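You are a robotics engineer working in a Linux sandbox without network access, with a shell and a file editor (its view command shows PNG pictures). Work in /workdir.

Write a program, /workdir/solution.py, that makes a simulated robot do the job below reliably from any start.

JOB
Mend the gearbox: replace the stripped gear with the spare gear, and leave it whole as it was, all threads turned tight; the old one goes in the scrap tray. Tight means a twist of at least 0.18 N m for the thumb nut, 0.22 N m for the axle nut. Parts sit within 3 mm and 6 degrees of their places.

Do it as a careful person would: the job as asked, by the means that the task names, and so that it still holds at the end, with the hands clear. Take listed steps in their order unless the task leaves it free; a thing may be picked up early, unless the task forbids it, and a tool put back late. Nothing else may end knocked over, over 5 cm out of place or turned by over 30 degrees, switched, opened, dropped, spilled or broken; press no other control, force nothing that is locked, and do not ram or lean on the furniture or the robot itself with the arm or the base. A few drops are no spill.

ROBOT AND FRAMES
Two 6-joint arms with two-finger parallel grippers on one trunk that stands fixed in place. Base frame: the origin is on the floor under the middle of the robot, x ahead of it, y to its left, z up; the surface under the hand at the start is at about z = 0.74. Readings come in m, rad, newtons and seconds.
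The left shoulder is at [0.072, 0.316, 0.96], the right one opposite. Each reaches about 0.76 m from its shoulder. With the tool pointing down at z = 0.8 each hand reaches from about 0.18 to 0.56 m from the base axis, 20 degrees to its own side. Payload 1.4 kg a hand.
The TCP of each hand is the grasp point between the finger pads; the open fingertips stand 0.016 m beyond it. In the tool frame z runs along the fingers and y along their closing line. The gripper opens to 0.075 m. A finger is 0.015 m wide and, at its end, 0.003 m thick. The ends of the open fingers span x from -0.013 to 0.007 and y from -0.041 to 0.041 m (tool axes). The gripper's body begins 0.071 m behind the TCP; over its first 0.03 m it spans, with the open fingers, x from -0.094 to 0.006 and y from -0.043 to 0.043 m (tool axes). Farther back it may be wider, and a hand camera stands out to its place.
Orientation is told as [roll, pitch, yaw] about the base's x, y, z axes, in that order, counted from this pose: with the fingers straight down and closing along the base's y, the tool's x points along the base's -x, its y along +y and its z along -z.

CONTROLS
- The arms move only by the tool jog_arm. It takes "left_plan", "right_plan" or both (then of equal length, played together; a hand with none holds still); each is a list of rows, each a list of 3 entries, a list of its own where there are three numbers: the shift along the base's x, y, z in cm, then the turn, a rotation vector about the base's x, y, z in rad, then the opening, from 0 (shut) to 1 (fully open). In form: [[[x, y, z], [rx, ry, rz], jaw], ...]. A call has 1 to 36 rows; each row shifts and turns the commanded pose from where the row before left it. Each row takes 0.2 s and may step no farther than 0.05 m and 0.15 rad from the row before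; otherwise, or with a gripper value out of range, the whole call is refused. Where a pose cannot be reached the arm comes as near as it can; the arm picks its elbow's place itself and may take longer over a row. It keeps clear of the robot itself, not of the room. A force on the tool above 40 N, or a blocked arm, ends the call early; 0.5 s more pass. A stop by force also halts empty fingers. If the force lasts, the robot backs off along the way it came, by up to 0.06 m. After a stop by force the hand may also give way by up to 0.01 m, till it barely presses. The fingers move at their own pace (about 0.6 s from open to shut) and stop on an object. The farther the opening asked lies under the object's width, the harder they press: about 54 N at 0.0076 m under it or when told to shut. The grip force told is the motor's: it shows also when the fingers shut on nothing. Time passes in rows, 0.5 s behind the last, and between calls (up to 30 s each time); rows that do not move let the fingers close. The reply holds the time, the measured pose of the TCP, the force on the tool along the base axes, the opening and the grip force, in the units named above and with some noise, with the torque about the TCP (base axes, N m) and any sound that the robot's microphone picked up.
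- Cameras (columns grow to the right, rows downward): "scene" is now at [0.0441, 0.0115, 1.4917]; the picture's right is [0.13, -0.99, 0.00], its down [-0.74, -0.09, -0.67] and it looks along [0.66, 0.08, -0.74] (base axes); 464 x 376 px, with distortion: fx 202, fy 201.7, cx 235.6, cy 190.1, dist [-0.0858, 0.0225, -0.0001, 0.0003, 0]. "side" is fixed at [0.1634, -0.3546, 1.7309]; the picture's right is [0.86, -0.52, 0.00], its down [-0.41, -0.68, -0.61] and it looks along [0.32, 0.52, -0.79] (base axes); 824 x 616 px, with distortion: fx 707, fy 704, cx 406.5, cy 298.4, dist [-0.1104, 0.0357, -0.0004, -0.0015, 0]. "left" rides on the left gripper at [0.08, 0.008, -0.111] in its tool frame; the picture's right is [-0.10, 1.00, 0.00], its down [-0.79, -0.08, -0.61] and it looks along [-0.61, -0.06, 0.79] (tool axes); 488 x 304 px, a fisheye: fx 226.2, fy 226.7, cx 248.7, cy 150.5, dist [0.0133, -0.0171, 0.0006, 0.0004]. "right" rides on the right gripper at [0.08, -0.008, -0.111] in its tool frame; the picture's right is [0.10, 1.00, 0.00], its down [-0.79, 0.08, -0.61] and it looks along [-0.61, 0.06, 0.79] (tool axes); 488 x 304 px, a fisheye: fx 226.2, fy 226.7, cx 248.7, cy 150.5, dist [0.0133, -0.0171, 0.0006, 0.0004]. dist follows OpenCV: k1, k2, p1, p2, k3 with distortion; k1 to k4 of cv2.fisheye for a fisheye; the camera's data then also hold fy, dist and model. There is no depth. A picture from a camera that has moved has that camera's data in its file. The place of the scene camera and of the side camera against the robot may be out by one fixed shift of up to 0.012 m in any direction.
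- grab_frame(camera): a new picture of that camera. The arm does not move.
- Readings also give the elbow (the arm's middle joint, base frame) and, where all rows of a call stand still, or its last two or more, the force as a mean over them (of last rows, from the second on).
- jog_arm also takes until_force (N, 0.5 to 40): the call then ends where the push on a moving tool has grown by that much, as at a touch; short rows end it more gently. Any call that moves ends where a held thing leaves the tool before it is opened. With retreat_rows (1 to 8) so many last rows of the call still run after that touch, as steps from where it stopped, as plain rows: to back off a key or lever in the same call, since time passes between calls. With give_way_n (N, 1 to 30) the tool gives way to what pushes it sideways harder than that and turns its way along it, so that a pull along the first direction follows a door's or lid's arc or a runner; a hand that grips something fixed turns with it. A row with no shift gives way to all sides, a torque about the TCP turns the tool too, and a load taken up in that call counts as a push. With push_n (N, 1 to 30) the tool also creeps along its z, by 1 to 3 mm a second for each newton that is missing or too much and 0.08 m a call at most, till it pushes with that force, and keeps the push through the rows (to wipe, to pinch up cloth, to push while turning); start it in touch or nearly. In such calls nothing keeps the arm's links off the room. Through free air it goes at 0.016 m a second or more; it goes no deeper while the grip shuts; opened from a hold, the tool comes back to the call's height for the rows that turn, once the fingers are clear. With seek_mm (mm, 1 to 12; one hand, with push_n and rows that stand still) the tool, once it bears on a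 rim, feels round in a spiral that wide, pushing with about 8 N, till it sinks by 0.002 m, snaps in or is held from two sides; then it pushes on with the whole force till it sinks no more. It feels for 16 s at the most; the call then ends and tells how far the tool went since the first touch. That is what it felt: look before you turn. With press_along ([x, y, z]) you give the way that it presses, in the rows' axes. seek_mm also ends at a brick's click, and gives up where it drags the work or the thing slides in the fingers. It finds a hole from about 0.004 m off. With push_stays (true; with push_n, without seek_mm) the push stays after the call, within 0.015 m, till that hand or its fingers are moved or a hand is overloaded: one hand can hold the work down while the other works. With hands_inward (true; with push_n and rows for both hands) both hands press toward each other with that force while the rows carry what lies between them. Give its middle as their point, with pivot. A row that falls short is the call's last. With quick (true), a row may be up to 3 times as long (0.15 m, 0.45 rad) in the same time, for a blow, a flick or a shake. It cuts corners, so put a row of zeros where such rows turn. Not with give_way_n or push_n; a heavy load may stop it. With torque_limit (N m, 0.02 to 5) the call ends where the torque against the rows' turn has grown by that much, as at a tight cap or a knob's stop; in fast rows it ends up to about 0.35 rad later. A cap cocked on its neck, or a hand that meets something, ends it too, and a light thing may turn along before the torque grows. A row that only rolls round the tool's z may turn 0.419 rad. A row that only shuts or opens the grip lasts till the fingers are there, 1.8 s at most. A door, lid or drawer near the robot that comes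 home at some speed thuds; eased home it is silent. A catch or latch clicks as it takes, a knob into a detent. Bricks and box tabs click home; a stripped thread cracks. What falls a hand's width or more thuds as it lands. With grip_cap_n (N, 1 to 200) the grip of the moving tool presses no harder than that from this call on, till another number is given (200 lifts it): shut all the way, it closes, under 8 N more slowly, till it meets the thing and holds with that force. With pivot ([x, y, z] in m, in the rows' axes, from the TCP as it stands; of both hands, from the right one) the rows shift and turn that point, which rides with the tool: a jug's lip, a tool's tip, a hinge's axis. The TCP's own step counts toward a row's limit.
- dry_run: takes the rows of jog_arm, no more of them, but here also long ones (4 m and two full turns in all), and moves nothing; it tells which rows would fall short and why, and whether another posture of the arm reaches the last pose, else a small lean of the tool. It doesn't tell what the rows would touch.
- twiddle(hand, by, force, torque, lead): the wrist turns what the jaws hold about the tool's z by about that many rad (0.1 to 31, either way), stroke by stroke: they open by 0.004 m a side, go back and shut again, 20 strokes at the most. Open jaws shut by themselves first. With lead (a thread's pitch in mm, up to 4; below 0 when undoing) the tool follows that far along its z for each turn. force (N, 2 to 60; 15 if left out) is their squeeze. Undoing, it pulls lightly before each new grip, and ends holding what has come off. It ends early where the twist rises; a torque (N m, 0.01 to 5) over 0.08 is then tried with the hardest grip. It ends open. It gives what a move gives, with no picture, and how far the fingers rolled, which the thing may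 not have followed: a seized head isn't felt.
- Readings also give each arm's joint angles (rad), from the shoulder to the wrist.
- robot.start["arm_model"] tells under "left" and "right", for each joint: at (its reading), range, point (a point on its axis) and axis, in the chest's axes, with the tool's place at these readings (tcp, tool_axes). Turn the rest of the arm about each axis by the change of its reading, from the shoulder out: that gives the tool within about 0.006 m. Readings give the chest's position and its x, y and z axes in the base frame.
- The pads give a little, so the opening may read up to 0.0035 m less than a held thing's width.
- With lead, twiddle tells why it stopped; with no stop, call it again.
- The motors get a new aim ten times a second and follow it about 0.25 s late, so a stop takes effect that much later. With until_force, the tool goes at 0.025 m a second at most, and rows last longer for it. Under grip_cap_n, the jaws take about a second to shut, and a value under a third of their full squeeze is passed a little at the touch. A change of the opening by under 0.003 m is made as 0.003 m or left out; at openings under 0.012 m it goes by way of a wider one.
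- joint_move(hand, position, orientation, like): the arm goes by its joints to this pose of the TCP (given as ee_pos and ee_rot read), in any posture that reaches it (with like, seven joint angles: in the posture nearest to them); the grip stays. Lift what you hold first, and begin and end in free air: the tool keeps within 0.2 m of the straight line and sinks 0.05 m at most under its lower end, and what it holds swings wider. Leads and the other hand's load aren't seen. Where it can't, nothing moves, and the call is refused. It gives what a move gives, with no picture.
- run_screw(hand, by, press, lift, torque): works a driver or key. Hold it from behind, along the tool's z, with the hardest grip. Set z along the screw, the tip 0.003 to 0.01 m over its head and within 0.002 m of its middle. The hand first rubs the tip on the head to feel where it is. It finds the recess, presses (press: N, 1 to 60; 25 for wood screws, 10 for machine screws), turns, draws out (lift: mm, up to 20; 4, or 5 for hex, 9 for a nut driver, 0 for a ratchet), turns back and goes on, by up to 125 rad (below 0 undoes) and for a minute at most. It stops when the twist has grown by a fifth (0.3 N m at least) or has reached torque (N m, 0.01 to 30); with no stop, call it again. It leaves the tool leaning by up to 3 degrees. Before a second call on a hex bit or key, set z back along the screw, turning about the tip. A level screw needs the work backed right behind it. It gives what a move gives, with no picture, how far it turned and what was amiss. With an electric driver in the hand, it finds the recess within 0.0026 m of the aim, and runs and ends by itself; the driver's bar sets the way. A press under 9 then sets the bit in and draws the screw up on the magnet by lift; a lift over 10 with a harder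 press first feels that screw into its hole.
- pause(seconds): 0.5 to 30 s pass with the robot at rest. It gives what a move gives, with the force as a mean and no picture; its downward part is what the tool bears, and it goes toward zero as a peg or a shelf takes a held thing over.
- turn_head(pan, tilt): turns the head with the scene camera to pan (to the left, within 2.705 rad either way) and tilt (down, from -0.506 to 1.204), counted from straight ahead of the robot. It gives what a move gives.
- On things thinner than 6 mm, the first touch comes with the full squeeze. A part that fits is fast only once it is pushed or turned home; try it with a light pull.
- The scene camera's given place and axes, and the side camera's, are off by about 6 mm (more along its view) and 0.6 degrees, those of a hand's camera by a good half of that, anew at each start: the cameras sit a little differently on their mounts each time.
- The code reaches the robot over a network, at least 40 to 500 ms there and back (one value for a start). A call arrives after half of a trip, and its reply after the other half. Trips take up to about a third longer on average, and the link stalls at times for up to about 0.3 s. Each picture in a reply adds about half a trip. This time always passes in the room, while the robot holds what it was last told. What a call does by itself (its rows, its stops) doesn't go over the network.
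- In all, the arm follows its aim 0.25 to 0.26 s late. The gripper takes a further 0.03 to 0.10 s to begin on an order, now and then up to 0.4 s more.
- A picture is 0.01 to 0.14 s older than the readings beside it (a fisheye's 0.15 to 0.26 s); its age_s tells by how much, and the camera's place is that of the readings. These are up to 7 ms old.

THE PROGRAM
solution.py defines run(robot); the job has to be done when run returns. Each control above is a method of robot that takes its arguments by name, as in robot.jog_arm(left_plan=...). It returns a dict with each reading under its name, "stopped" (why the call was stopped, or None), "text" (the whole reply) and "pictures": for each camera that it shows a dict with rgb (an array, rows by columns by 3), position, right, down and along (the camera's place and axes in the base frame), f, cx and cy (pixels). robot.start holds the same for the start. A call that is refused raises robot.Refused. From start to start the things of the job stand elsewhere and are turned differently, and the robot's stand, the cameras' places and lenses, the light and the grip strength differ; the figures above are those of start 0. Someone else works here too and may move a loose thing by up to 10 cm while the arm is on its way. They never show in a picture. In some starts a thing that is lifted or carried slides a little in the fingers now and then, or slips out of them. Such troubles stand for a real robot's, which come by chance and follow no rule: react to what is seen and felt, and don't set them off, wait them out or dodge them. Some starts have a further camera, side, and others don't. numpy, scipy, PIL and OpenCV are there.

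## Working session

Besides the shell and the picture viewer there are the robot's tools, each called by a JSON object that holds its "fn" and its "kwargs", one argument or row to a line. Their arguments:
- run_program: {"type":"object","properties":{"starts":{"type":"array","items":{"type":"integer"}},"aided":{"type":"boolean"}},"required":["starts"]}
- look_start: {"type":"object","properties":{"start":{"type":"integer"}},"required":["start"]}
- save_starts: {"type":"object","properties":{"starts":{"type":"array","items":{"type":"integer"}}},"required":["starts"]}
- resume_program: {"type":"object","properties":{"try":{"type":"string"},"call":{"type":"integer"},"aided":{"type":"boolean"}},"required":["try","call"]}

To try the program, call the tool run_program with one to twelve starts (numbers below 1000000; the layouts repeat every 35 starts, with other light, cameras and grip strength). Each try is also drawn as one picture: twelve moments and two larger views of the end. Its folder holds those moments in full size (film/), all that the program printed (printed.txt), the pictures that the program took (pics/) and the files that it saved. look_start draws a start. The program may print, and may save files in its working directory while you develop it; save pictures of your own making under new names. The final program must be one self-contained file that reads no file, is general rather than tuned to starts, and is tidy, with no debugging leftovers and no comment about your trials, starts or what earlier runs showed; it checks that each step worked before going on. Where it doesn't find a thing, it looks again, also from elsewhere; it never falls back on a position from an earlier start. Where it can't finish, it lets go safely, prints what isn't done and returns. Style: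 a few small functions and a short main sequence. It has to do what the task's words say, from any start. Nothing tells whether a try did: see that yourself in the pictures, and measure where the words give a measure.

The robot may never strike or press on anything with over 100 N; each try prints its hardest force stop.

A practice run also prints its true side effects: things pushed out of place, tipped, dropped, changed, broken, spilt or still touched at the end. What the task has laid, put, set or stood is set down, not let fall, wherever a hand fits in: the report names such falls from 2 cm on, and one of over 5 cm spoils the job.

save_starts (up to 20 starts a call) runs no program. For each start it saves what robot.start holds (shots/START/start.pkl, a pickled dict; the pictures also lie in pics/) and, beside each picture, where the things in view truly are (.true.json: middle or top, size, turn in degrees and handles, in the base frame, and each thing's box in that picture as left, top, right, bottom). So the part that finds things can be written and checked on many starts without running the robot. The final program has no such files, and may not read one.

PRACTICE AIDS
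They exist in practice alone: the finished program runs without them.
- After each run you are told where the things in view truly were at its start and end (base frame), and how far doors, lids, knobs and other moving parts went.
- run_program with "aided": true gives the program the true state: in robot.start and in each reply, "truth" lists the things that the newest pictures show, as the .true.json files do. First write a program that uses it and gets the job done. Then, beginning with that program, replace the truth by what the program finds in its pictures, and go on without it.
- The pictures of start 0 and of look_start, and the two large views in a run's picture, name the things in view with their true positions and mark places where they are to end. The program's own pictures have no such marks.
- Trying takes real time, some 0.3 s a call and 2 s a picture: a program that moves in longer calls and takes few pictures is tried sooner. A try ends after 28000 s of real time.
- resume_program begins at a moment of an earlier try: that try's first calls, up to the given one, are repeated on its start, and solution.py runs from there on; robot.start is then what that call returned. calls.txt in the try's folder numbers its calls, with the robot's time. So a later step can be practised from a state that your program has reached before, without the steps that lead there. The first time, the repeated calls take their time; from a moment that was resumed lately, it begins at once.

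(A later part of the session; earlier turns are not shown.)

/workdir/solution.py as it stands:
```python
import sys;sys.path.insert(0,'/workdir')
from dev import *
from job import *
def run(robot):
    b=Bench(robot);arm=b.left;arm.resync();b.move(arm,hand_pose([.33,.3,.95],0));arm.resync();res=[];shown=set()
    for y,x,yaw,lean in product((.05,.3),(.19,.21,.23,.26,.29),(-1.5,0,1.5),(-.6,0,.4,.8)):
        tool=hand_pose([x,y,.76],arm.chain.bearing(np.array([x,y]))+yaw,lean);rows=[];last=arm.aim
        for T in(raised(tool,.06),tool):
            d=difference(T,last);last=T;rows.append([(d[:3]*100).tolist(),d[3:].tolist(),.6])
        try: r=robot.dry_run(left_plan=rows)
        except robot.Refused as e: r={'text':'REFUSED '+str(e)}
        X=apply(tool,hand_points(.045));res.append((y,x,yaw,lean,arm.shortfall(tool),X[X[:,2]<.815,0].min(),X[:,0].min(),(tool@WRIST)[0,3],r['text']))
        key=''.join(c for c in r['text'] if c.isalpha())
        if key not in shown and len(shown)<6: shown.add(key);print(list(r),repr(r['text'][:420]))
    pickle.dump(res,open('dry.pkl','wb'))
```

```bash
cd /workdir; cat dev.py; echo -----; cat tmp/harness_full.py; echo -----; cat build.py; echo ----; cat tmp/harness_drop.py; echo ----; cat tmp/tplan.py; echo; echo ----; cat tmp/fake.py; echo ---; cat summ.py; cat tmp/ed.py
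```

```text
"""development helpers: logging, checkpoints"""
import sys,pickle,os,time
sys.path.insert(0,'/workdir/src')
import numpy as np
np.set_printoptions(precision=1,suppress=True,linewidth=220)
TRUE={'wheel':'drive wheel','near thumb nut':'thumb nut','far thumb nut':'thumb nut','bridge':'bearing bridge','tray':'scrap tray'}
class Logged:
    def __init__(s,robot,n=0): s.r=robot;s.start=robot.start;s.Refused=robot.Refused;s.log=[];s.n=n;s.views=[];s.truth=None;s.last=None
    def __getattr__(s,name):
        if name.startswith('__'): raise AttributeError(name)
        def f(**k):
            r=getattr(s.r,name)(**k);s.n+=1;s.log.append(pickle.dumps((s.n,name,k,{a:b for a,b in r.items() if a!='pictures'})))
            if r.get('pictures'): s.pic=list(r['pictures'].values())[0]
            if 'time_s' in r and 'left_ee_pos' in r: s.last=r
            if r.get('truth'): s.truth=r['truth']
            return r
        return f
def extra(r):
    return ' | '.join(l for l in r['text'].split('\n') if not l.startswith(('left_','right_','chest','head','time_s','left joints allow','right joints allow')))
def attach(b,robot): b.robot=b.left.robot=b.right.robot=robot
def save(b,tag=''):
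    r=b.robot;attach(b,None);pickle.dump((b,r.n),open(f'state_{r.n}.pkl','wb'));attach(b,r);print('checkpoint',tag,r.n)
def load(robot,path):
    b,n=pickle.load(open('/workdir/runs/'+path,'rb'));attach(b,Logged(robot,n))
    import parts
    for k,p in parts.make_parts().items():
        o=b.parts[k].__dict__
        o.update({a:v for a,v in p.__dict__.items() if a not in('T','slack','shown','found','lean','span')})
    if 'left_ee_pos' in robot.start: b.left.read(robot.start);b.right.read(robot.start)
    return b
def packed(pic):
    import cv2
    return dict(pic,rgb=cv2.imencode('.jpg',pic['rgb'][...,::-1],[cv2.IMWRITE_JPEG_QUALITY,95,cv2.IMWRITE_JPEG_SAMPLING_FACTOR,cv2.IMWRITE_JPEG_SAMPLING_FACTOR_444])[1])
def record(b,arm,view,tag=''):
    b.robot.views.append(dict(n=b.robot.n,tag=tag,pic=packed(b.robot.pic),T=view.T,tool=arm.tool,side=arm.side,mount=arm.mount,width=arm.width,poses={k:p.T for k,p in b.parts.items()},
        mounted=[p.name for p in b.mounted],held=b.held and b.held.name,found={k:(p.shown,p.found) for k,p in b.parts.items()},truth=b.robot.truth))
def truth(b,name):
    return [(np.array(t.get('centre',t.get('top')))*1e3,t.get('yaw'),t.get('tilt')) for t in (b.robot.truth or []) if t['name']==TRUE.get(name,name)]
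def dump(b): pickle.dump((b.robot.log,b.robot.views),open('log.pkl','wb'))
def trace(b):
    """print and record every fit and every move"""
    import bench,arm as A
    def short(b,arm):
        s=''
        if b.held:
            T=arm.tool@b.in_hand;d=A.difference(T,b.seat(b.held))*1e3
            s=' off %s'%d if A.norm(d[:2])<15 else ' at %s'%(T[:3,3]*1e3)
        else: s=' tcp %s yaw %.0f'%((arm.tool[:3,3]-(b.frame.T[:3,3] if b.frame.T is not None else 0))*1e3,np.degrees(A.yaw_of(arm.tool)))
        return s
    if getattr(bench.Bench,'traced',0): return
    bench.Bench.traced=1
    fit0,move0,nudge0,grip0=bench.Bench.fit,bench.Bench.move,A.Arm.nudge,A.Arm.grip
    head=lambda:'%d t%.0f'%(b.robot.n,b.robot.last['time_s'] if b.robot.last else 0)
    def fit(s,view,arm,part=None,*a,**k):
        fit0(s,view,arm,part,*a,**k)
        if s.robot.views and s.robot.views[-1]['n']==s.robot.n: s.robot.views.pop()
        record(s,arm,view,s.held.name if s.held else part.name if part else '')
        g=s.gearbox_found() if arm is s.left else None
        print(head(),' fit',arm.side[0],'err',arm.error*1e3,'box %s'%(g and round(g,2)),*['%s %d/%.2f'%(p.name,p.shown,p.found) for p in(part,s.held) if p],
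              ('hand %s %s'%(s.in_hand[:3,3]*1e3,s.in_hand[:2,2]*1e3)+short(s,arm) if s.held else ''),(part.T[:2,3]*1e3,round(np.degrees(A.yaw_of(part.T)))) if part else '',truth(s,(part or s.held).name) if part or s.held else '')
    def move(s,arm,*p,**k):
        try: move0(s,arm,*p,**k)
        finally: print(head(),' move',arm.side[0],short(s,arm),'miss',(arm.tool[:3,3]-p[-1][:3,3])*1e3,'F',arm.force,'w %.1f'%(arm.width*1e3),extra(s.robot.last)[:150])
    def nudge(arm,sh): nudge0(arm,sh);print(head(),' nudge',sh[:2]*1e3,short(b,arm))
    def grip(arm,o,**k): grip0(arm,o,**k);print(head(),' grip %.0f w %.1f'%(o*1e3,arm.width*1e3),short(b,arm),extra(b.robot.last)[:150])
    bench.Bench.fit,bench.Bench.move,A.Arm.nudge,A.Arm.grip=fit,move,nudge,grip
def steps(b,job):
    """print and checkpoint around the job's steps"""
    import arm as A
    if getattr(job,'wrapped_steps',0): return
    job.wrapped_steps=1
    def wrap(name,keep=False):
        f=getattr(job,name)
        def g(*a,**k):
            print('>>',name,*[x.name for x in a if hasattr(x,'name')],flush=True)
            r=f(*a,**k)
            if keep:
                save(b,name+' '+' '.join(x.name for x in a if hasattr(x,'name')));print('   real time',time.strftime('%H:%M:%S'),*[(x.name,x.T is not None and x.T[:3,3]*1e3,truth(b,x.name)) for x in a if hasattr(x,'name')])
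            elif name in('sight','height_on_pin','tighten','stroke_span'): print('<<',name,r,a[-2].torque if name=='tighten' and 0 else '')
            return r
        setattr(job,name,g)
    for n in('survey','put_aside','scrap','put_on'): wrap(n,True)
    for n in('find_gearbox','square_up','fetch','park','lower_onto','sight','height_on_pin','tighten','free_hands','set_down','lift_off'): wrap(n)
    s0,c0,h0=job.stroke,A.Arm.calibrate,job.check_hold
    def stroke(arm,part,*a,**k):
        z=arm.tool[2,3];r=s0(arm,part,*a,**k)
        print(b.robot.n,' stroke yaw %.0f rise %.1f h %.1f'%(np.degrees(A.yaw_of(arm.tool)),(arm.tool[2,3]-z)*1e3,(part.T-b.seat(part))[2,3]*1e3),'nut',(A.inv(arm.tool)@part.T)[:3,3]*1e3,'F',arm.force,'Mz %.2f w %.1f'%(arm.torque[2],arm.width*1e3),extra(b.robot.last)[:70],[(float(t[0][2]),t[1]) for t in truth(b,part.name) if A.norm(t[0][:2]/1e3-part.T[:2,3])<.02]);return r
    def calibrate(arm):
        r=c0(arm);print(b.robot.n,' calibrate',arm.side,round(r,2),A.difference(arm.mount,A.MOUNTS[arm.side])*1e3);return r
    def check_hold(bench,arm,*a):
        h0(bench,arm,*a);p=b.held;T=arm.tool@b.in_hand
        print('   hold',p.name,'%d/%.2f'%(p.shown,p.found),b.in_hand[:3,3]*1e3,b.in_hand[:2,2]*1e3,'at',T[:3,3]*1e3,round(np.degrees(A.yaw_of(T))),truth(b,p.name))
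    w0,k0=job.comes_away,job.has_its_colour
    def comes_away(arm):
        z=arm.tool[2,3];r=w0(arm);print(b.robot.n,' pull',r,'rise %.1f'%((arm.tool[2,3]-z)*1e3),arm.force);return r
    def has_its_colour(view,part):
        body=part.solids[0];uv=view.project(A.apply(part.T,A.spaced(body.outline*.7,body.z[1],.002)));f=view.is_free(uv)
        print('   colour',f.sum(),view.likeness[view.pixels(uv[f])][:,body.material].mean().round(2));return k0(view,part)
    job.comes_away,job.has_its_colour=comes_away,has_its_colour
    job.stroke,A.Arm.calibrate,job.check_hold=stroke,calibrate,check_hold
-----
import sys;sys.path.insert(0,'/workdir')
from dev import *
import job
from job import *
def run(robot):
    out,sys.stdout=sys.stdout,open('trace.txt','w',buffering=1)
    b=Bench(Logged(robot));trace(b);steps(b,job)
    try:
        job.mend(b)
    finally:
        dump(b);sys.stdout=out
        for l in open('trace.txt'):
            if l.startswith(('Trouble','Not done')): print(l[:110].strip())
-----
"""joins the modules in src/ into one file: python3 build.py [target]"""
import sys,re
out='''"""Mends the gearbox: takes it apart down to the stripped gear, scraps that, and builds it up again with the spare."""
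'''
for n in('vis','parts','arm','bench','job'):
    s=open(f'/workdir/src/{n}.py').read()
    out+=re.sub(r'^from (vis|parts|arm|bench) import \*\n','',s,flags=re.M)
open(sys.argv[1] if len(sys.argv)>1 else '/workdir/solution.py','w').write(out)
print(len(out.split('\n')),'lines')
----
import sys;sys.path.insert(0,'/workdir')
from dev import *
import job
from job import *
class Dropper(Logged):
    at=None
    def jog_arm(s,**k):
        if s.at is not None and 'left_plan' in k:
            rows=[list(r) for r in k['left_plan']];left=0
            for r in rows:
                if s.at is not None:
                    s.at-=np.hypot(*r[0][:2])/100
                    if s.at<0: s.at=None;left=4
                if left: r[2]=s.open;left-=1
            k['left_plan']=rows
        return Logged.__getattr__(s,'jog_arm')(**k)
def true_of(b,part,taken):
    c=[t for t in (b.robot.truth or []) if t['name']==TRUE.get(part.name,part.name)]
    if 'thumb' in part.name: c=[t for t in c if all(norm(np.array(t['centre'][:2])-p[:2])>.008 for p in taken)]
    return c[0] if c else None
def run(robot):
    out,sys.stdout=sys.stdout,open('trace.txt','w',buffering=1)
    b=Bench(Dropper(robot));trace(b);steps(b,job);rng=np.random.default_rng(int(abs(robot.start['left_ee_pos'][0])*1e6));res=[];scenes=[]
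    try:
        job.survey(b);arm=b.left
        for n in('axle nut','spacer','wheel','near thumb nut','far thumb nut','bridge','output gear','stripped gear'):
            p=b.parts[n];taken=[q.T[:3,3] for q in b.parts.values() if 'thumb' in q.name and q is not p and q.T is not None]
            try:
                job.take_off(b,p);at=rng.uniform(.005,.11)
                if n in('wheel','bridge') and rng.random()<.5: job.park(b,arm,arm);continue
                b.robot.at,b.robot.open=at,p.opening/OPEN
                try: job.park(b,arm,arm,p.lean)
                except Slipped: pass
                b.robot.at=None
                if p.T is not None: continue
                arm.opening=OPEN;n0=b.robot.n;t=None
                for x,y,z,yaw,lean in((-.04,-.04,.2,0,.15),(.03,-.08,.22,1.5,.15),(-.12,-.15,.22,-.5,.15),(-.17,-.03,.13,0,.3),(-.15,.05,.22,.8,.15)):
                    b.travel(arm,hand_pose(b.frame.T[:3,3]+[x,y,z],yaw,lean));b.look(arm);t=true_of(b,p,taken) or t
                b.robot.grab_frame(camera='scene');scenes.append((b.robot.n,packed(b.robot.pic)));t=true_of(b,p,taken) or t
                if t:
                    c=np.array(t['centre']);H=height_map(b.standing(),.008)
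                    if arm.shortfall(hand_pose(c+[0,0,.07],arm.chain.bearing(c),.35))<.02 and c[0]>.22:
                        for off,lean in((0,.35),(1.3,0)):
                            T=hand_pose([*c[:2],t['foot_top_z'][1]+.045],arm.chain.bearing(c)+off,lean);X=apply(T,hand_points(OPEN))
                            b.travel(arm,raised(T,max(0,(heights_under(H,X)-X[:,2]).max()+.015)));b.look(arm)
                    p.T=upright([*c[:2],t['foot_top_z'][0]])
                res.append(dict(name=n,at=at,first=n0,last=b.robot.n,truth=t,axle=b.frame.T[:3,3]))
                print('Drop',n,'%.0f'%(at*1e3),t and (((np.array(t['centre'])-b.frame.T[:3,3])*1e3).round().tolist(),t['tilt']))
            except (Failed,robot.Refused) as e:
                print('Trouble',n,e);b.robot.at=None
                try: job.free_hands(b)
                except Failed: break
    finally:
        dump(b);pickle.dump((res,scenes),open('drops.pkl','wb'));sys.stdout=out
        for l in open('trace.txt'):
            if l.startswith(('Trouble','Drop')): print(l[:110].strip())
----
import sys;sys.path.insert(0,'/workdir/src')
from job import *
import pickle,json,glob,time
class Rb: pass
def things(s):
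    T={}
    for f in glob.glob(f'/workdir/shots/{s}/pics/*.true.json'):
        for t in json.load(open(f))['things']:
            T.setdefault(t['name'],t)
    return T
ims=[]
for s in (list(map(int,sys.argv[1:])) or range(35)):
    r=Rb();r.start=pickle.load(open(f'/workdir/shots/{s}/start.pkl','rb'));b=Bench(r);P=b.parts;T=things(s)
    c=lambda t:t.get('centre',t.get('top'))
    b.frame.T=upright([*c(T['drive wheel'])[:2],.74])
    for p in P.values(): p.T=b.seat(p)
    if 'spare gear' in T: P['spare gear'].T=upright([*c(T['spare gear'])[:2],.74])
    else: P['spare gear'].T=None
    P['tray'].T=upright([*c(T['scrap tray'])[:2],.74],np.radians(T['scrap tray']['yaw']))
    t0=time.time();out=[]
    def hold(p,arm,yaw,lean=0):
        tool=grasp_pose(p,p.T[:3,3],yaw,lean);arm.reading=tool;b.held=p;b.holder=arm;b.in_hand=inv(tool)@p.T;arm.point=b.in_hand[:3,3].copy()
    def drop(arm,T): b.held.T=T;b.held=None;arm.point=np.zeros(3)
    D=lambda a:int(round(np.degrees(a)))
    try:
        for n in('axle nut','spacer','wheel','near thumb nut','far thumb nut','bridge','output gear'):
            p=P[n];p.pitch and plan_strokes(b,p);p.pitch and out.append('%d:%d..%d'%tuple(map(D,(p.lean,*p.span))));hold(p,b.left,p.span[1] if p.pitch else b.hand_yaw(p),p.lean);drop(b.left,free_spot(b,b.left,b.left,p.lean))
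        p=P['stripped gear'];hold(p,b.left,b.hand_yaw(p))
        arm,yaw,lean=way_into_tray(b,p,raised(P['tray'].T,.004));out.append(f'tray {arm.side} {D(yaw)} lean {D(lean)}')
        if arm is not b.left or lean: drop(b.left,free_spot(b,b.left,arm,lean));out.append(str(p.T[:2,3].round(2)))
        im=height_map(b.standing(),0);b.held=None;p.T=raised(P['tray'].T,.004)
        for n in('spare gear','output gear','bridge','far thumb nut','near thumb nut','wheel','spacer','axle nut'):
            p=P[n];g=choose_grasp(b,p,b.left,p.lean)
            if g is None: out.append(n+' NO GRASP');continue
            if not g[3]:
                out.append(f'{n} relay {g[0].side} {D(g[1])} lean {D(g[2])}');hold(p,g[0],g[1],g[2]);drop(g[0],free_spot(b,g[0],b.left,0));out.append(str(p.T[:2,3].round(2)))
            p.T=b.seat(p)
        im=np.clip((im-.74)*2500+50*(im>.741),0,255).astype(np.uint8)[90:380,170:700][::-1,::-1].copy();cv2.putText(im,str(s),(5,20),0,.7,255,2);ims.append(np.pad(im,1,constant_values=128))
    except Failed as e:
        out.append('FAILED '+str(e));im=height_map(b.standing(),0);im=np.clip((im-.74)*2500+50*(im>.741),0,255).astype(np.uint8)[90:380,170:700][::-1,::-1].copy();ims.append(np.pad(im,1,constant_values=128));print({k:p.T[:2,3].round(2) for k,p in P.items()})
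    print(s,b.frame.T[:2,3],'%.0fs'%(time.time()-t0),*out,flush=True)
while len(ims)%4: ims.append(ims[0]*0)
cv2.imwrite('/workdir/tmp/a.png',cv2.resize(np.vstack([np.hstack(ims[i:i+4]) for i in range(0,len(ims),4)]),None,fx=.6,fy=.6,interpolation=cv2.INTER_AREA))

----
"""a bench rebuilt from a recorded view"""
import sys,pickle,glob;sys.path.insert(0,'/workdir/src');sys.path.insert(0,'/workdir')
from job import *
np.set_printoptions(precision=1,suppress=True,linewidth=220)
START=pickle.load(open('/workdir/shots/0/start.pkl','rb'))
class Fake:
    start=START
    def grab_frame(s,camera): return {'pictures':{camera:s.pic}}
def load(run):
    log,views=pickle.load(open(glob.glob(f'/workdir/runs/{run}*/log.pkl')[0],'rb'))
    return {e[0]:e for e in map(pickle.loads,log)},views
def bench_at(log,r,parked=True):
    rob=Fake();rob.pic=dict(r['pic'],rgb=cv2.imdecode(r['pic']['rgb'],1)[...,::-1]);b=Bench(rob)
    last=[log[k][3] for k in sorted(log) if k<r['n'] and 'left_ee_pos' in log[k][3]][-1]
    for a in(b.left,b.right): a.read(last)
    arm=getattr(b,r['side']);arm.mount=r['mount'];arm.correct(r['tool'])
    for k,T in r['poses'].items(): b.parts[k].T=T
    b.mounted=[b.parts[k] for k in r['mounted']]
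    if r['held']:
        b.held,b.holder=b.parts[r['held']],arm;b.in_hand=inv(arm.tool)@b.held.T
    if parked: b.parked=[p for p in b.standing() if p not in b.mounted and p.name not in('tray','spare gear','stripped gear') and abs(p.T[2,3]-.74)<.001]
    return b,arm
---
"""summ.py run -> troubles, pecks and durations of each start"""
import sys,glob,re,os
for d in sorted(glob.glob(f'/workdir/runs/{sys.argv[1]}*')):
    f=d+'/trace.txt' if os.path.exists(d+'/trace.txt') else d+'/printed.txt'
    n=t=t0=0;out=[];pecks=None;ft=0
    for l in open(f):
        m=re.match(r'(\d+) t(\d+)',l)
        if m: n,t=int(m[1]),int(m[2])
        if l.startswith('>> lower_onto'): pecks=-1
        elif pecks is not None and ' fit l' in l and ' off ' in l: pecks+=1
        if l.startswith('<< tighten False'): ft+=1
        if l.startswith('Trouble'): out.append(f'\n    !! {n} {l.strip()[9:130]}\n   ')
        if l.startswith('checkpoint'):
            w=l.split();out.append('%s:%ds%s%s'%(''.join(x[:3] for x in w[2:-1]) or 'survey',t-t0,'' if pecks is None else '/p%d'%pecks,'/f%d'%ft if ft else ''));t0=t;pecks=None;ft=0
    print(os.path.basename(d),*out)
def edit(path,pairs):
    s=open('/workdir/'+path).read()
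    for a,b in pairs:
        assert s.count(a)==1,(path,a,s.count(a))
        s=s.replace(a,b)
    open('/workdir/'+path,'w').write(s)
def between(path,start,end,new):
    """replace from the line beginning with start up to (not including) the one beginning with end"""
    s=open('/workdir/'+path).read();i=s.index('\n'+start)+1;j=s.index('\n'+end,i)+1 if end else len(s)
    open('/workdir/'+path,'w').write(s[:i]+new+s[j:])
```

```bash
cd /workdir; cat tmp/tlie.py; echo ----; cat tmp/drops.py; echo ----; cat ov.py; cat seg.sh; df -h /workdir | tail -1; du -sh runs
```

```text
from drops import *
import ov,time,vis
for run,log,r,t,vs,sc in cases():
    if len(sys.argv)>1 and not any(a in r['name'] for a in sys.argv[1:]) or not t or len(vs)<7: continue
    Vs=[ov.view_of(v) for v in vs];P=ov.parts_of(vs[0]);p=P[r['name']];others=[q for q in P.values() if q.T is not None and q is not p]
    F=P['frame'].T;ax=[x for kk in log for x in (log[kk][3].get('truth') or []) if x['name']=='output gear'][0]['centre']
    c=apply(F,np.array(t['centre'])-[*ax[:2],.74]);t0=time.time()
    votes=sum(any(norm(q-c)<.04 for q in stray_places(V,p,others)) for V in Vs[:5])
    p.T=find_lie(Vs[5:],p,c,others);ok=p.T is not None and round(fit_lie(Vs[5:],p,p.T,others,(.001,.01),(2,))[0],1)
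    print(run[-2:],p.name,'votes',votes,ok,'tilt',t['tilt'],p.T is not None and '%.0f e%.1f f %.2f col %.2f'%(np.degrees(np.arccos(np.clip(p.T[2,2],-1,1))),norm(apply(p.T,np.array([0,0,p.height/2]))-c)*1e3,p.found,colour_gain(Vs[-1],p,others)),'%.0fs'%(time.time()-t0),flush=True)
----
"""the drop dataset: cases() -> (run, drop record, truth, views)"""
from fake import *
import dev
def cases(runs='030'):
    for d in sorted(glob.glob(f'/workdir/runs/{runs}*')):
        run=d.split('/')[-1];log,views=load(run);res,scenes=pickle.load(open(d+'/drops.pkl','rb'))
        for r in res:
            nm=dev.TRUE.get(r['name'],r['name'])
            key=lambda t:tuple(t['centre'])
            before={key(t) for k in log if k<r['first']-3 for t in (log[k][3].get('truth') or []) if t['name']==nm}
            vs=[v for v in views if r['first']<v['n']<=r['last']]
            now=[t for k in log if r['first']<k<=r['last'] for t in (log[k][3].get('truth') or []) if t['name']==nm]
            new=[t for t in now if all(norm(np.array(key(t))-b)>.004 for b in before)]
            t=new[-1] if new else None
            yield run,log,r,t,vs,[s for s in scenes if r['first']<s[0]<=r['last']]
if __name__=='__main__':
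    import ov;ims=[];labels=[]
    for run,log,r,t,vs,sc in cases():
        print(run,r['name'],round(r['at']*1e3),t and (((np.array(t['centre'])-r['axle'])*1e3).round().tolist(),t['tilt']),len(vs))
        if t:
            c=np.array(t['centre']);best=None
            for v in vs:
                V=ov.view_of(v);uv=V.project(c);d=norm(c-V.T[:3,3])
                others=[p for k,p in ov.parts_of(v).items() if p.T is not None and k!=r['name']]
                if V.is_free(uv) and cast(others,V.T[:3,3],unit(c-V.T[:3,3])[None])[0][0]>d-.012 and (best is None or d<best[0]): best=d,V,uv
            if best:
                d,V,uv=best;h=int(226*.06/d);im=cv2.getRectSubPix((255*np.clip(V.rgb[...,::-1]/235,0,1)**.7).astype(np.uint8),(2*h,2*h),tuple(map(float,uv)))
                ims.append(cv2.resize(im,(240,240),interpolation=cv2.INTER_CUBIC));labels.append(f"{run[-2:]} {r['name'][:9]} {t['tilt']}")
    ov.M.mont(ims,'/workdir/tmp/a.png',8,1,labels=labels)
----
"""python3 ov.py run scale cols tags|numbers [crop] -> tmp/a.png pictures with the model's edges"""
import sys,pickle;sys.path.insert(0,'/workdir/src')
from bench import *
import glob,importlib.util
spec=importlib.util.spec_from_file_location('mont','/workdir/mont.py');M=importlib.util.module_from_spec(spec);spec.loader.exec_module(M)
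class Fake:
    def __init__(s,pic): s.pic=dict(pic,rgb=cv2.imdecode(pic['rgb'],1)[...,::-1]) if pic['rgb'].ndim<3 else pic
    def grab_frame(s,camera): return {'pictures':{camera:s.pic}}
def view_of(r):
    a=Arm.__new__(Arm);a.robot=Fake(r['pic']);a.side=r['side'];a.mount=r['mount'];a.width=r['width']
    a.__class__=type('A',(Arm,),{'tool':r['tool']});return a.view()
def parts_of(r):
    P=make_parts()
    for k,T in r['poses'].items(): P[k].T=T
    return P
def overlay(view,parts,scale=2,crop=None,dots=True):
    im=(255*np.clip(view.rgb[...,::-1]/235,0,1)**.7).astype(np.uint8);im=cv2.resize(im,None,fx=scale,fy=scale,interpolation=cv2.INTER_CUBIC)
    if dots:
        fr=cv2.resize(view.free,None,fx=scale,fy=scale,interpolation=cv2.INTER_NEAREST);im[cv2.morphologyEx(fr,cv2.MORPH_GRADIENT,np.ones((2,2)))>0]=(255,0,255)
        X,n,sides,weight,_=visible_edges(view,parts,[])
        if len(X):
            w,t=match(*find_edges(view,X,n,sides,2),np.zeros(len(X)),.6)
            for p,ww in zip(view.project(X),w): cv2.circle(im,tuple(np.round(((p+.5)*scale-.5)*16).astype(int)),12,(0,255,0) if ww>.5 else (0,0,255) if ww<.2 else (0,160,255),-1,cv2.LINE_AA,4)
    if crop: im=im[int(crop[1]*scale):int(crop[3]*scale),int(crop[0]*scale):int(crop[2]*scale)]
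    return im
if __name__=='__main__':
    log,views=pickle.load(open(glob.glob(f'runs/{sys.argv[1]}*/log.pkl')[0],'rb'))
    sel=sys.argv[4].split(',');views=[r for r in views if r['tag'] in sel or str(r['n']) in sel or sel==['all'] or any('-' in s and s[0].isdigit() and int(s.split('-')[0])<=r['n']<=int(s.split('-')[1]) for s in sel)]
    crop=(134,30,364,240) if 'crop' in sys.argv else None
    M.mont([overlay(view_of(r),[p for p in parts_of(r).values() if p.T is not None],float(sys.argv[2]),crop,'plain' not in sys.argv) for r in views],'tmp/a.png',int(sys.argv[3]),1,labels=[f"{r['n']} {r['tag']}" for r in views])
#!/bin/bash
# seg.sh run from to [width]
awk -v a=$2 -v b=$3 '{ if ($1 ~ /^[0-9]+$/) n=$1+0; if (n>=a && n<=b) print }' $(ls runs/$1*/trace.txt runs/$1*/printed.txt 2>/dev/null | tail -1) | sed -e 's/array(//g; s/np.float64//g; s/stops so far: [0-9]*//; s/  */ /g; s/\[ /[/g' | cut -c1-${4:-210}
/dev/vda        252G  3.5G   78G   5% /
1.8G	runs
```

```bash
cd /workdir; python3 build.py; python3 -c "import solution"; cp -r src attic/src_032
```

```text
1629 lines
```

{"fn": "run_program", "kwargs": {
  "starts": [110,111,112,113,115,117]
}}

```text
start 110: the program ran to its end; ended at 1169 s after 434 calls; force stops 0; side effects: drive output is still touched; picture: runs/032_start110/film.png
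truly, at the start (base frame, m): spare gear middle [0.443, 0.128, 0.754], turned -30.0 degrees; output gear middle [0.457, 0.35, 0.827], turned -90.0 degrees; drive wheel middle [0.457, 0.35, 0.854], turned -90.0 degrees; bearing bridge middle [0.457, 0.317, 0.809], turned -90.0 degrees; spacer middle [0.457, 0.35, 0.877], turned -90.0 degrees; thumb nut middle [0.457, 0.237, 0.821], turned -90.0 degrees; axle nut middle [0.457, 0.35, 0.891], turned -90.0 degrees; stripped gear middle [0.457, 0.307, 0.786], turned -90.0 degrees; scrap tray top [0.598, -0.053, 0.744], turned -88.0 degrees; scrap tray middle [0.598, -0.053, 0.754], turned -88.0 degrees
truly, at the end (base frame, m): spare gear middle [0.443, 0.128, 0.754], turned -30.0 degrees; output gear middle [0.284, 0.054, 0.824], turned 168.0 degrees; drive wheel middle [0.359, 0.5, 0.758], turned 4.0 degrees; bearing bridge middle [0.269, 0.132, 0.745], turned -101.0 degrees; spacer middle [0.334, 0.377, 0.744], turned -78.0 degrees; thumb nut middle [0.391, 0.178, 0.747], turned -138.0 degrees; axle nut middle [0.336, 0.282, 0.749], turned 102.0 degrees; stripped gear middle [0.457, 0.307, 0.786], turned -90.0 degrees; scrap tray middle [0.598, -0.053, 0.754], turned -88.0 degrees
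Trouble: something is in the way of the output gear.
Trouble: something is in the way of the output gear.
Trouble: something is in the way of the output gear.
Trouble: something is in the way of the output gear.
Trouble: something is in the way of the output gear.
Trouble: something is in the way of the output gear.
Trouble: something is in the way of the output gear.
Trouble: something is in the way of the output gear.
Trouble: something is in the way of the output gear.
Trouble: something is in the way of the output gear.
Not done: put aside the output gear
Not done: scrap the stripped gear
Not done: put on the spare gear
Not done: put on the output gear
Not done: put on the bridge
Not done: put on the far thumb nut
Not done: put on the near thumb nut
Not done: put on the wheel
Not done: put on the spacer
Not done: put on the axle nut

start 111: the program ran to its end; ended at 949 s after 394 calls; force stops 0; side effects: drive bridge is still touched; picture: runs/032_start111/film.png
truly, at the start (base frame, m): spare gear middle [0.334, 0.198, 0.754], turned 144.0 degrees; output gear middle [0.457, 0.25, 0.827], turned -90.0 degrees; drive wheel middle [0.457, 0.25, 0.854], turned -90.0 degrees; bearing bridge middle [0.457, 0.217, 0.809], turned -90.0 degrees; spacer middle [0.457, 0.25, 0.877], turned -90.0 degrees; thumb nut middle [0.457, 0.298, 0.821], turned -90.0 degrees; thumb nut middle [0.457, 0.137, 0.821], turned -90.0 degrees; axle nut middle [0.457, 0.25, 0.891], turned -90.0 degrees; stripped gear middle [0.457, 0.207, 0.786], turned -90.0 degrees; scrap tray top [0.474, -0.041, 0.744], turned 86.0 degrees; scrap tray middle [0.474, -0.041, 0.754], turned 86.0 degrees
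truly, at the end (base frame, m): spare gear middle [0.334, 0.198, 0.754], turned 144.0 degrees; output gear middle [0.457, 0.25, 0.827], turned -90.0 degrees; drive wheel middle [0.318, 0.062, 0.758], turned -43.0 degrees; bearing bridge middle [0.324, -0.108, 0.785], turned -114.0 degrees; spacer middle [0.435, 0.377, 0.744], turned -169.0 degrees; thumb nut middle [0.377, 0.399, 0.747], turned -124.0 degrees; thumb nut middle [0.356, 0.26, 0.747], turned 38.0 degrees; axle nut middle [0.356, 0.34, 0.749], turned -82.0 degrees; stripped gear middle [0.457, 0.207, 0.786], turned -90.0 degrees; scrap tray top [0.474, -0.041, 0.744], turned 86.0 degrees; scrap tray middle [0.474, -0.041, 0.754], turned 86.0 degrees; leaflet middle [0.774, -0.044, 0.873], turned -70.0 degrees
Trouble: the left arm was stopped: out of reach.
Trouble: the left arm was stopped: out of reach.
Trouble: the left arm was stopped: out of reach.
Trouble: the left arm was stopped: out of reach.
Trouble: the left arm was stopped: out of reach.
Trouble: the left arm was stopped: out of reach.
Trouble: the left arm was stopped: out of reach.
Trouble: the left arm was stopped: out of reach.
Trouble: the left arm was stopped: out of reach.
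Trouble: the left arm was stopped: out of reach.
Not done: put aside the bridge
Not done: put aside the output gear
Not done: scrap the stripped gear
Not done: put on the spare gear
Not done: put on the output gear
Not done: put on the bridge
Not done: put on the far thumb nut
Not done: put on the near thumb nut
Not done: put on the wheel
Not done: put on the spacer
Not done: put on the axle nut

start 112: the program ran to its end; ended at 2259 s after 944 calls; force stops 0; side effects: none; picture: runs/032_start112/film.png
truly, at the start (base frame, m): spare gear middle [0.474, 0.105, 0.754], turned 133.0 degrees; output gear middle [0.457, 0.35, 0.827], turned -90.0 degrees; drive wheel middle [0.457, 0.35, 0.854], turned -90.0 degrees; bearing bridge middle [0.457, 0.317, 0.809], turned -90.0 degrees; spacer middle [0.457, 0.35, 0.877], turned -90.0 degrees; thumb nut middle [0.457, 0.237, 0.821], turned -90.0 degrees; axle nut middle [0.457, 0.35, 0.891], turned -90.0 degrees; stripped gear middle [0.457, 0.307, 0.786], turned -90.0 degrees; scrap tray top [0.662, 0.099, 0.744], turned -69.0 degrees
truly, at the end (base frame, m): spare gear middle [0.457, 0.307, 0.786], turned 162.0 degrees; output gear middle [0.457, 0.35, 0.827], turned -90.0 degrees; drive wheel middle [0.458, 0.35, 0.854], turned -90.0 degrees; bearing bridge middle [0.457, 0.317, 0.809], turned -90.0 degrees; spacer middle [0.457, 0.35, 0.877], turned -105.0 degrees; thumb nut middle [0.457, 0.237, 0.821], turned -39.0 degrees; axle nut middle [0.457, 0.35, 0.891], turned -55.0 degrees; stripped gear middle [0.662, 0.1, 0.758], turned -68.0 degrees; scrap tray top [0.662, 0.099, 0.744], turned -69.0 degrees
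Trouble: the fingers missed the stripped gear.

start 113: the program ran to its end; ended at 2538 s after 1017 calls; force stops 0; side effects: none; picture: runs/032_start113/film.png
truly, at the start (base frame, m): spare gear middle [0.619, 0.119, 0.754], turned 88.0 degrees; output gear middle [0.507, 0.25, 0.827], turned -90.0 degrees; drive wheel middle [0.507, 0.25, 0.854], turned -90.0 degrees; bearing bridge middle [0.507, 0.217, 0.809], turned -90.0 degrees; spacer middle [0.507, 0.25, 0.877], turned -90.0 degrees; thumb nut middle [0.507, 0.298, 0.821], turned -90.0 degrees; thumb nut middle [0.507, 0.137, 0.821], turned -90.0 degrees; axle nut middle [0.507, 0.25, 0.891], turned -90.0 degrees; stripped gear middle [0.507, 0.207, 0.786], turned -90.0 degrees; scrap tray top [0.628, -0.15, 0.744], turned -106.0 degrees; scrap tray middle [0.628, -0.15, 0.754], turned -106.0 degrees
truly, at the end (base frame, m): spare gear middle [0.507, 0.207, 0.786], turned 55.0 degrees; output gear middle [0.507, 0.25, 0.827], turned -92.0 degrees; drive wheel middle [0.506, 0.25, 0.854], turned -92.0 degrees; bearing bridge middle [0.507, 0.217, 0.809], turned -90.0 degrees; spacer middle [0.507, 0.25, 0.877], turned -58.0 degrees; thumb nut middle [0.507, 0.298, 0.821], turned -32.0 degrees; thumb nut middle [0.507, 0.137, 0.821], turned 65.0 degrees; axle nut middle [0.507, 0.25, 0.891], turned -85.0 degrees; stripped gear middle [0.634, -0.153, 0.758], turned -78.0 degrees; scrap tray top [0.628, -0.15, 0.744], turned -106.0 degrees; scrap tray middle [0.628, -0.15, 0.754], turned -106.0 degrees

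start 115: the program ran to its end; ended at 4017 s after 1397 calls; force stops 1, the hardest at 40 N; side effects: none; picture: runs/032_start115/film.png
truly, at the start (base frame, m): spare gear middle [0.532, 0.148, 0.754], turned -83.0 degrees; output gear middle [0.457, 0.35, 0.827], turned -90.0 degrees; drive wheel middle [0.457, 0.35, 0.854], turned -90.0 degrees; bearing bridge middle [0.457, 0.317, 0.809], turned -90.0 degrees; spacer middle [0.457, 0.35, 0.877], turned -90.0 degrees; thumb nut middle [0.457, 0.398, 0.821], turned -90.0 degrees; thumb nut middle [0.457, 0.237, 0.821], turned -90.0 degrees; axle nut middle [0.457, 0.35, 0.891], turned -90.0 degrees; stripped gear middle [0.457, 0.307, 0.786], turned -90.0 degrees; scrap tray top [0.55, -0.09, 0.744], turned -61.0 degrees; scrap tray middle [0.55, -0.09, 0.754], turned -61.0 degrees
truly, at the end (base frame, m): spare gear middle [0.457, 0.307, 0.786], turned -53.0 degrees; output gear middle [0.457, 0.35, 0.827], turned -90.0 degrees; drive wheel middle [0.463, 0.521, 0.758], turned 0.0 degrees; bearing bridge middle [0.457, 0.317, 0.809], turned -90.0 degrees; spacer middle [0.357, 0.281, 0.744], turned 90.0 degrees; thumb nut middle [0.457, 0.398, 0.821], turned -88.0 degrees; thumb nut middle [0.457, 0.237, 0.821], turned 64.0 degrees; axle nut middle [0.341, 0.399, 0.749], turned -93.0 degrees; stripped gear middle [0.557, -0.092, 0.758], turned -4.0 degrees; scrap tray top [0.55, -0.09, 0.744], turned -61.0 degrees; scrap tray middle [0.55, -0.09, 0.754], turned -61.0 degrees
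Trouble: the near thumb nut left the fingers.
Trouble: the fingers missed the stripped gear.
Trouble: the near thumb nut does not get tight.
Trouble: the near thumb nut does not get tight.
Trouble: the near thumb nut does not get tight.
Trouble: the near thumb nut is not on its stud.
Trouble: the near thumb nut does not get tight.
Not done: put on the near thumb nut
Not done: put on the wheel
Not done: put on the spacer
Not done: put on the axle nut

start 117: the program ran to its end; ended at 4180 s after 1989 calls; force stops 0; side effects: none; picture: runs/032_start117/film.png
truly, at the start (base frame, m): spare gear middle [0.625, 0.154, 0.754], turned 139.0 degrees; output gear middle [0.457, 0.3, 0.827], turned -90.0 degrees; drive wheel middle [0.457, 0.3, 0.854], turned -90.0 degrees; bearing bridge middle [0.457, 0.267, 0.809], turned -90.0 degrees; spacer middle [0.457, 0.3, 0.877], turned -90.0 degrees; thumb nut middle [0.457, 0.348, 0.821], turned -90.0 degrees; thumb nut middle [0.457, 0.187, 0.821], turned -90.0 degrees; axle nut middle [0.457, 0.3, 0.891], turned -90.0 degrees; stripped gear middle [0.457, 0.257, 0.786], turned -90.0 degrees; scrap tray top [0.513, -0.202, 0.744], turned -80.0 degrees; scrap tray middle [0.513, -0.202, 0.754], turned -80.0 degrees; leaflet middle [0.847, 0.231, 0.873], turned -89.0 degrees
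truly, at the end (base frame, m): spare gear middle [0.457, 0.257, 0.786], turned 165.0 degrees; output gear middle [0.457, 0.3, 0.827], turned -91.0 degrees; drive wheel middle [0.457, 0.3, 0.854], turned -151.0 degrees; bearing bridge middle [0.457, 0.268, 0.809], turned -89.0 degrees; spacer middle [0.457, 0.3, 0.877], turned -63.0 degrees; thumb nut middle [0.457, 0.348, 0.821], turned -10.0 degrees; thumb nut middle [0.457, 0.187, 0.821], turned 12.0 degrees; axle nut middle [0.248, 0.281, 0.749], turned 98.0 degrees; stripped gear middle [0.513, -0.205, 0.758], turned -79.0 degrees; scrap tray top [0.513, -0.202, 0.744], turned -80.0 degrees; scrap tray middle [0.513, -0.202, 0.754], turned -80.0 degrees
Trouble: the near thumb nut does not go on.
Trouble: the near thumb nut does not go on.
Trouble: the near thumb nut does not go on.
Trouble: the wheel does not go on.
Trouble: the wheel does not go on.
Trouble: the wheel does not go on.
Trouble: the wheel does not go on.
Trouble: the spacer left the fingers.
Trouble: the axle nut was not found.
Trouble: the axle nut was not found.
Trouble: the axle nut was not found.
Trouble: the axle nut was not found.
Trouble: the left arm was stopped: out of reach.
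Not done: put on the axle nut
```

```bash
cd /workdir; ls runs/032_start110; ls runs/032_start110/pics | tail -12; tail -60 runs/032_start110/calls.txt | cut -c1-200
```

```text
calls.txt
film
film.png
pics
printed.txt
solution.py
450_left.json
450_left.png
457_left.json
457_left.png
464_left.json
464_left.png
471_left.json
471_left.png
477_left.json
477_left.png
485_left.json
485_left.png
375 1053.5 s jog_arm
376 1054.5 s joint_move
377 1054.8 s grab_frame
378 1059.3 s jog_arm
379 1061.9 s jog_arm
380 1063.0 s joint_move
381 1064.9 s jog_arm
382 1067.3 s jog_arm
383 1068.3 s joint_move
384 1068.6 s grab_frame
385 1073.1 s jog_arm
386 1075.8 s jog_arm
387 1076.8 s joint_move
388 1079.0 s jog_arm
389 1081.4 s jog_arm
390 1082.4 s joint_move
391 1082.7 s grab_frame
392 1087.2 s jog_arm
393 1089.8 s jog_arm
394 1090.8 s joint_move
395 1092.6 s jog_arm
396 1095.0 s jog_arm
397 1096.0 s joint_move
398 1096.3 s grab_frame
399 1101.0 s jog_arm
400 1103.6 s jog_arm
401 1104.6 s joint_move
402 1106.3 s jog_arm
403 1108.8 s jog_arm
404 1109.8 s joint_move
405 1110.1 s grab_frame
406 1114.4 s jog_arm
407 1117.1 s jog_arm
408 1118.1 s joint_move
409 1120.2 s jog_arm
410 1122.7 s jog_arm
411 1123.7 s joint_move
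412 1124.0 s grab_frame
413 1128.4 s jog_arm
414 1131.0 s jog_arm
415 1132.1 s joint_move
416 1133.8 s jog_arm
417 1136.0 s jog_arm
418 1137.1 s joint_move
419 1137.4 s grab_frame
420 1141.3 s jog_arm
421 1144.0 s jog_arm
422 1145.0 s joint_move
423 1147.6 s jog_arm
424 1148.6 s joint_move
425 1148.9 s grab_frame
426 1153.0 s jog_arm
427 1155.6 s jog_arm
428 1156.6 s joint_move
429 1158.8 s jog_arm
430 1161.0 s jog_arm
431 1162.0 s joint_move
432 1162.3 s grab_frame
433 1166.4 s jog_arm
434 1169.0 s jog_arm
```

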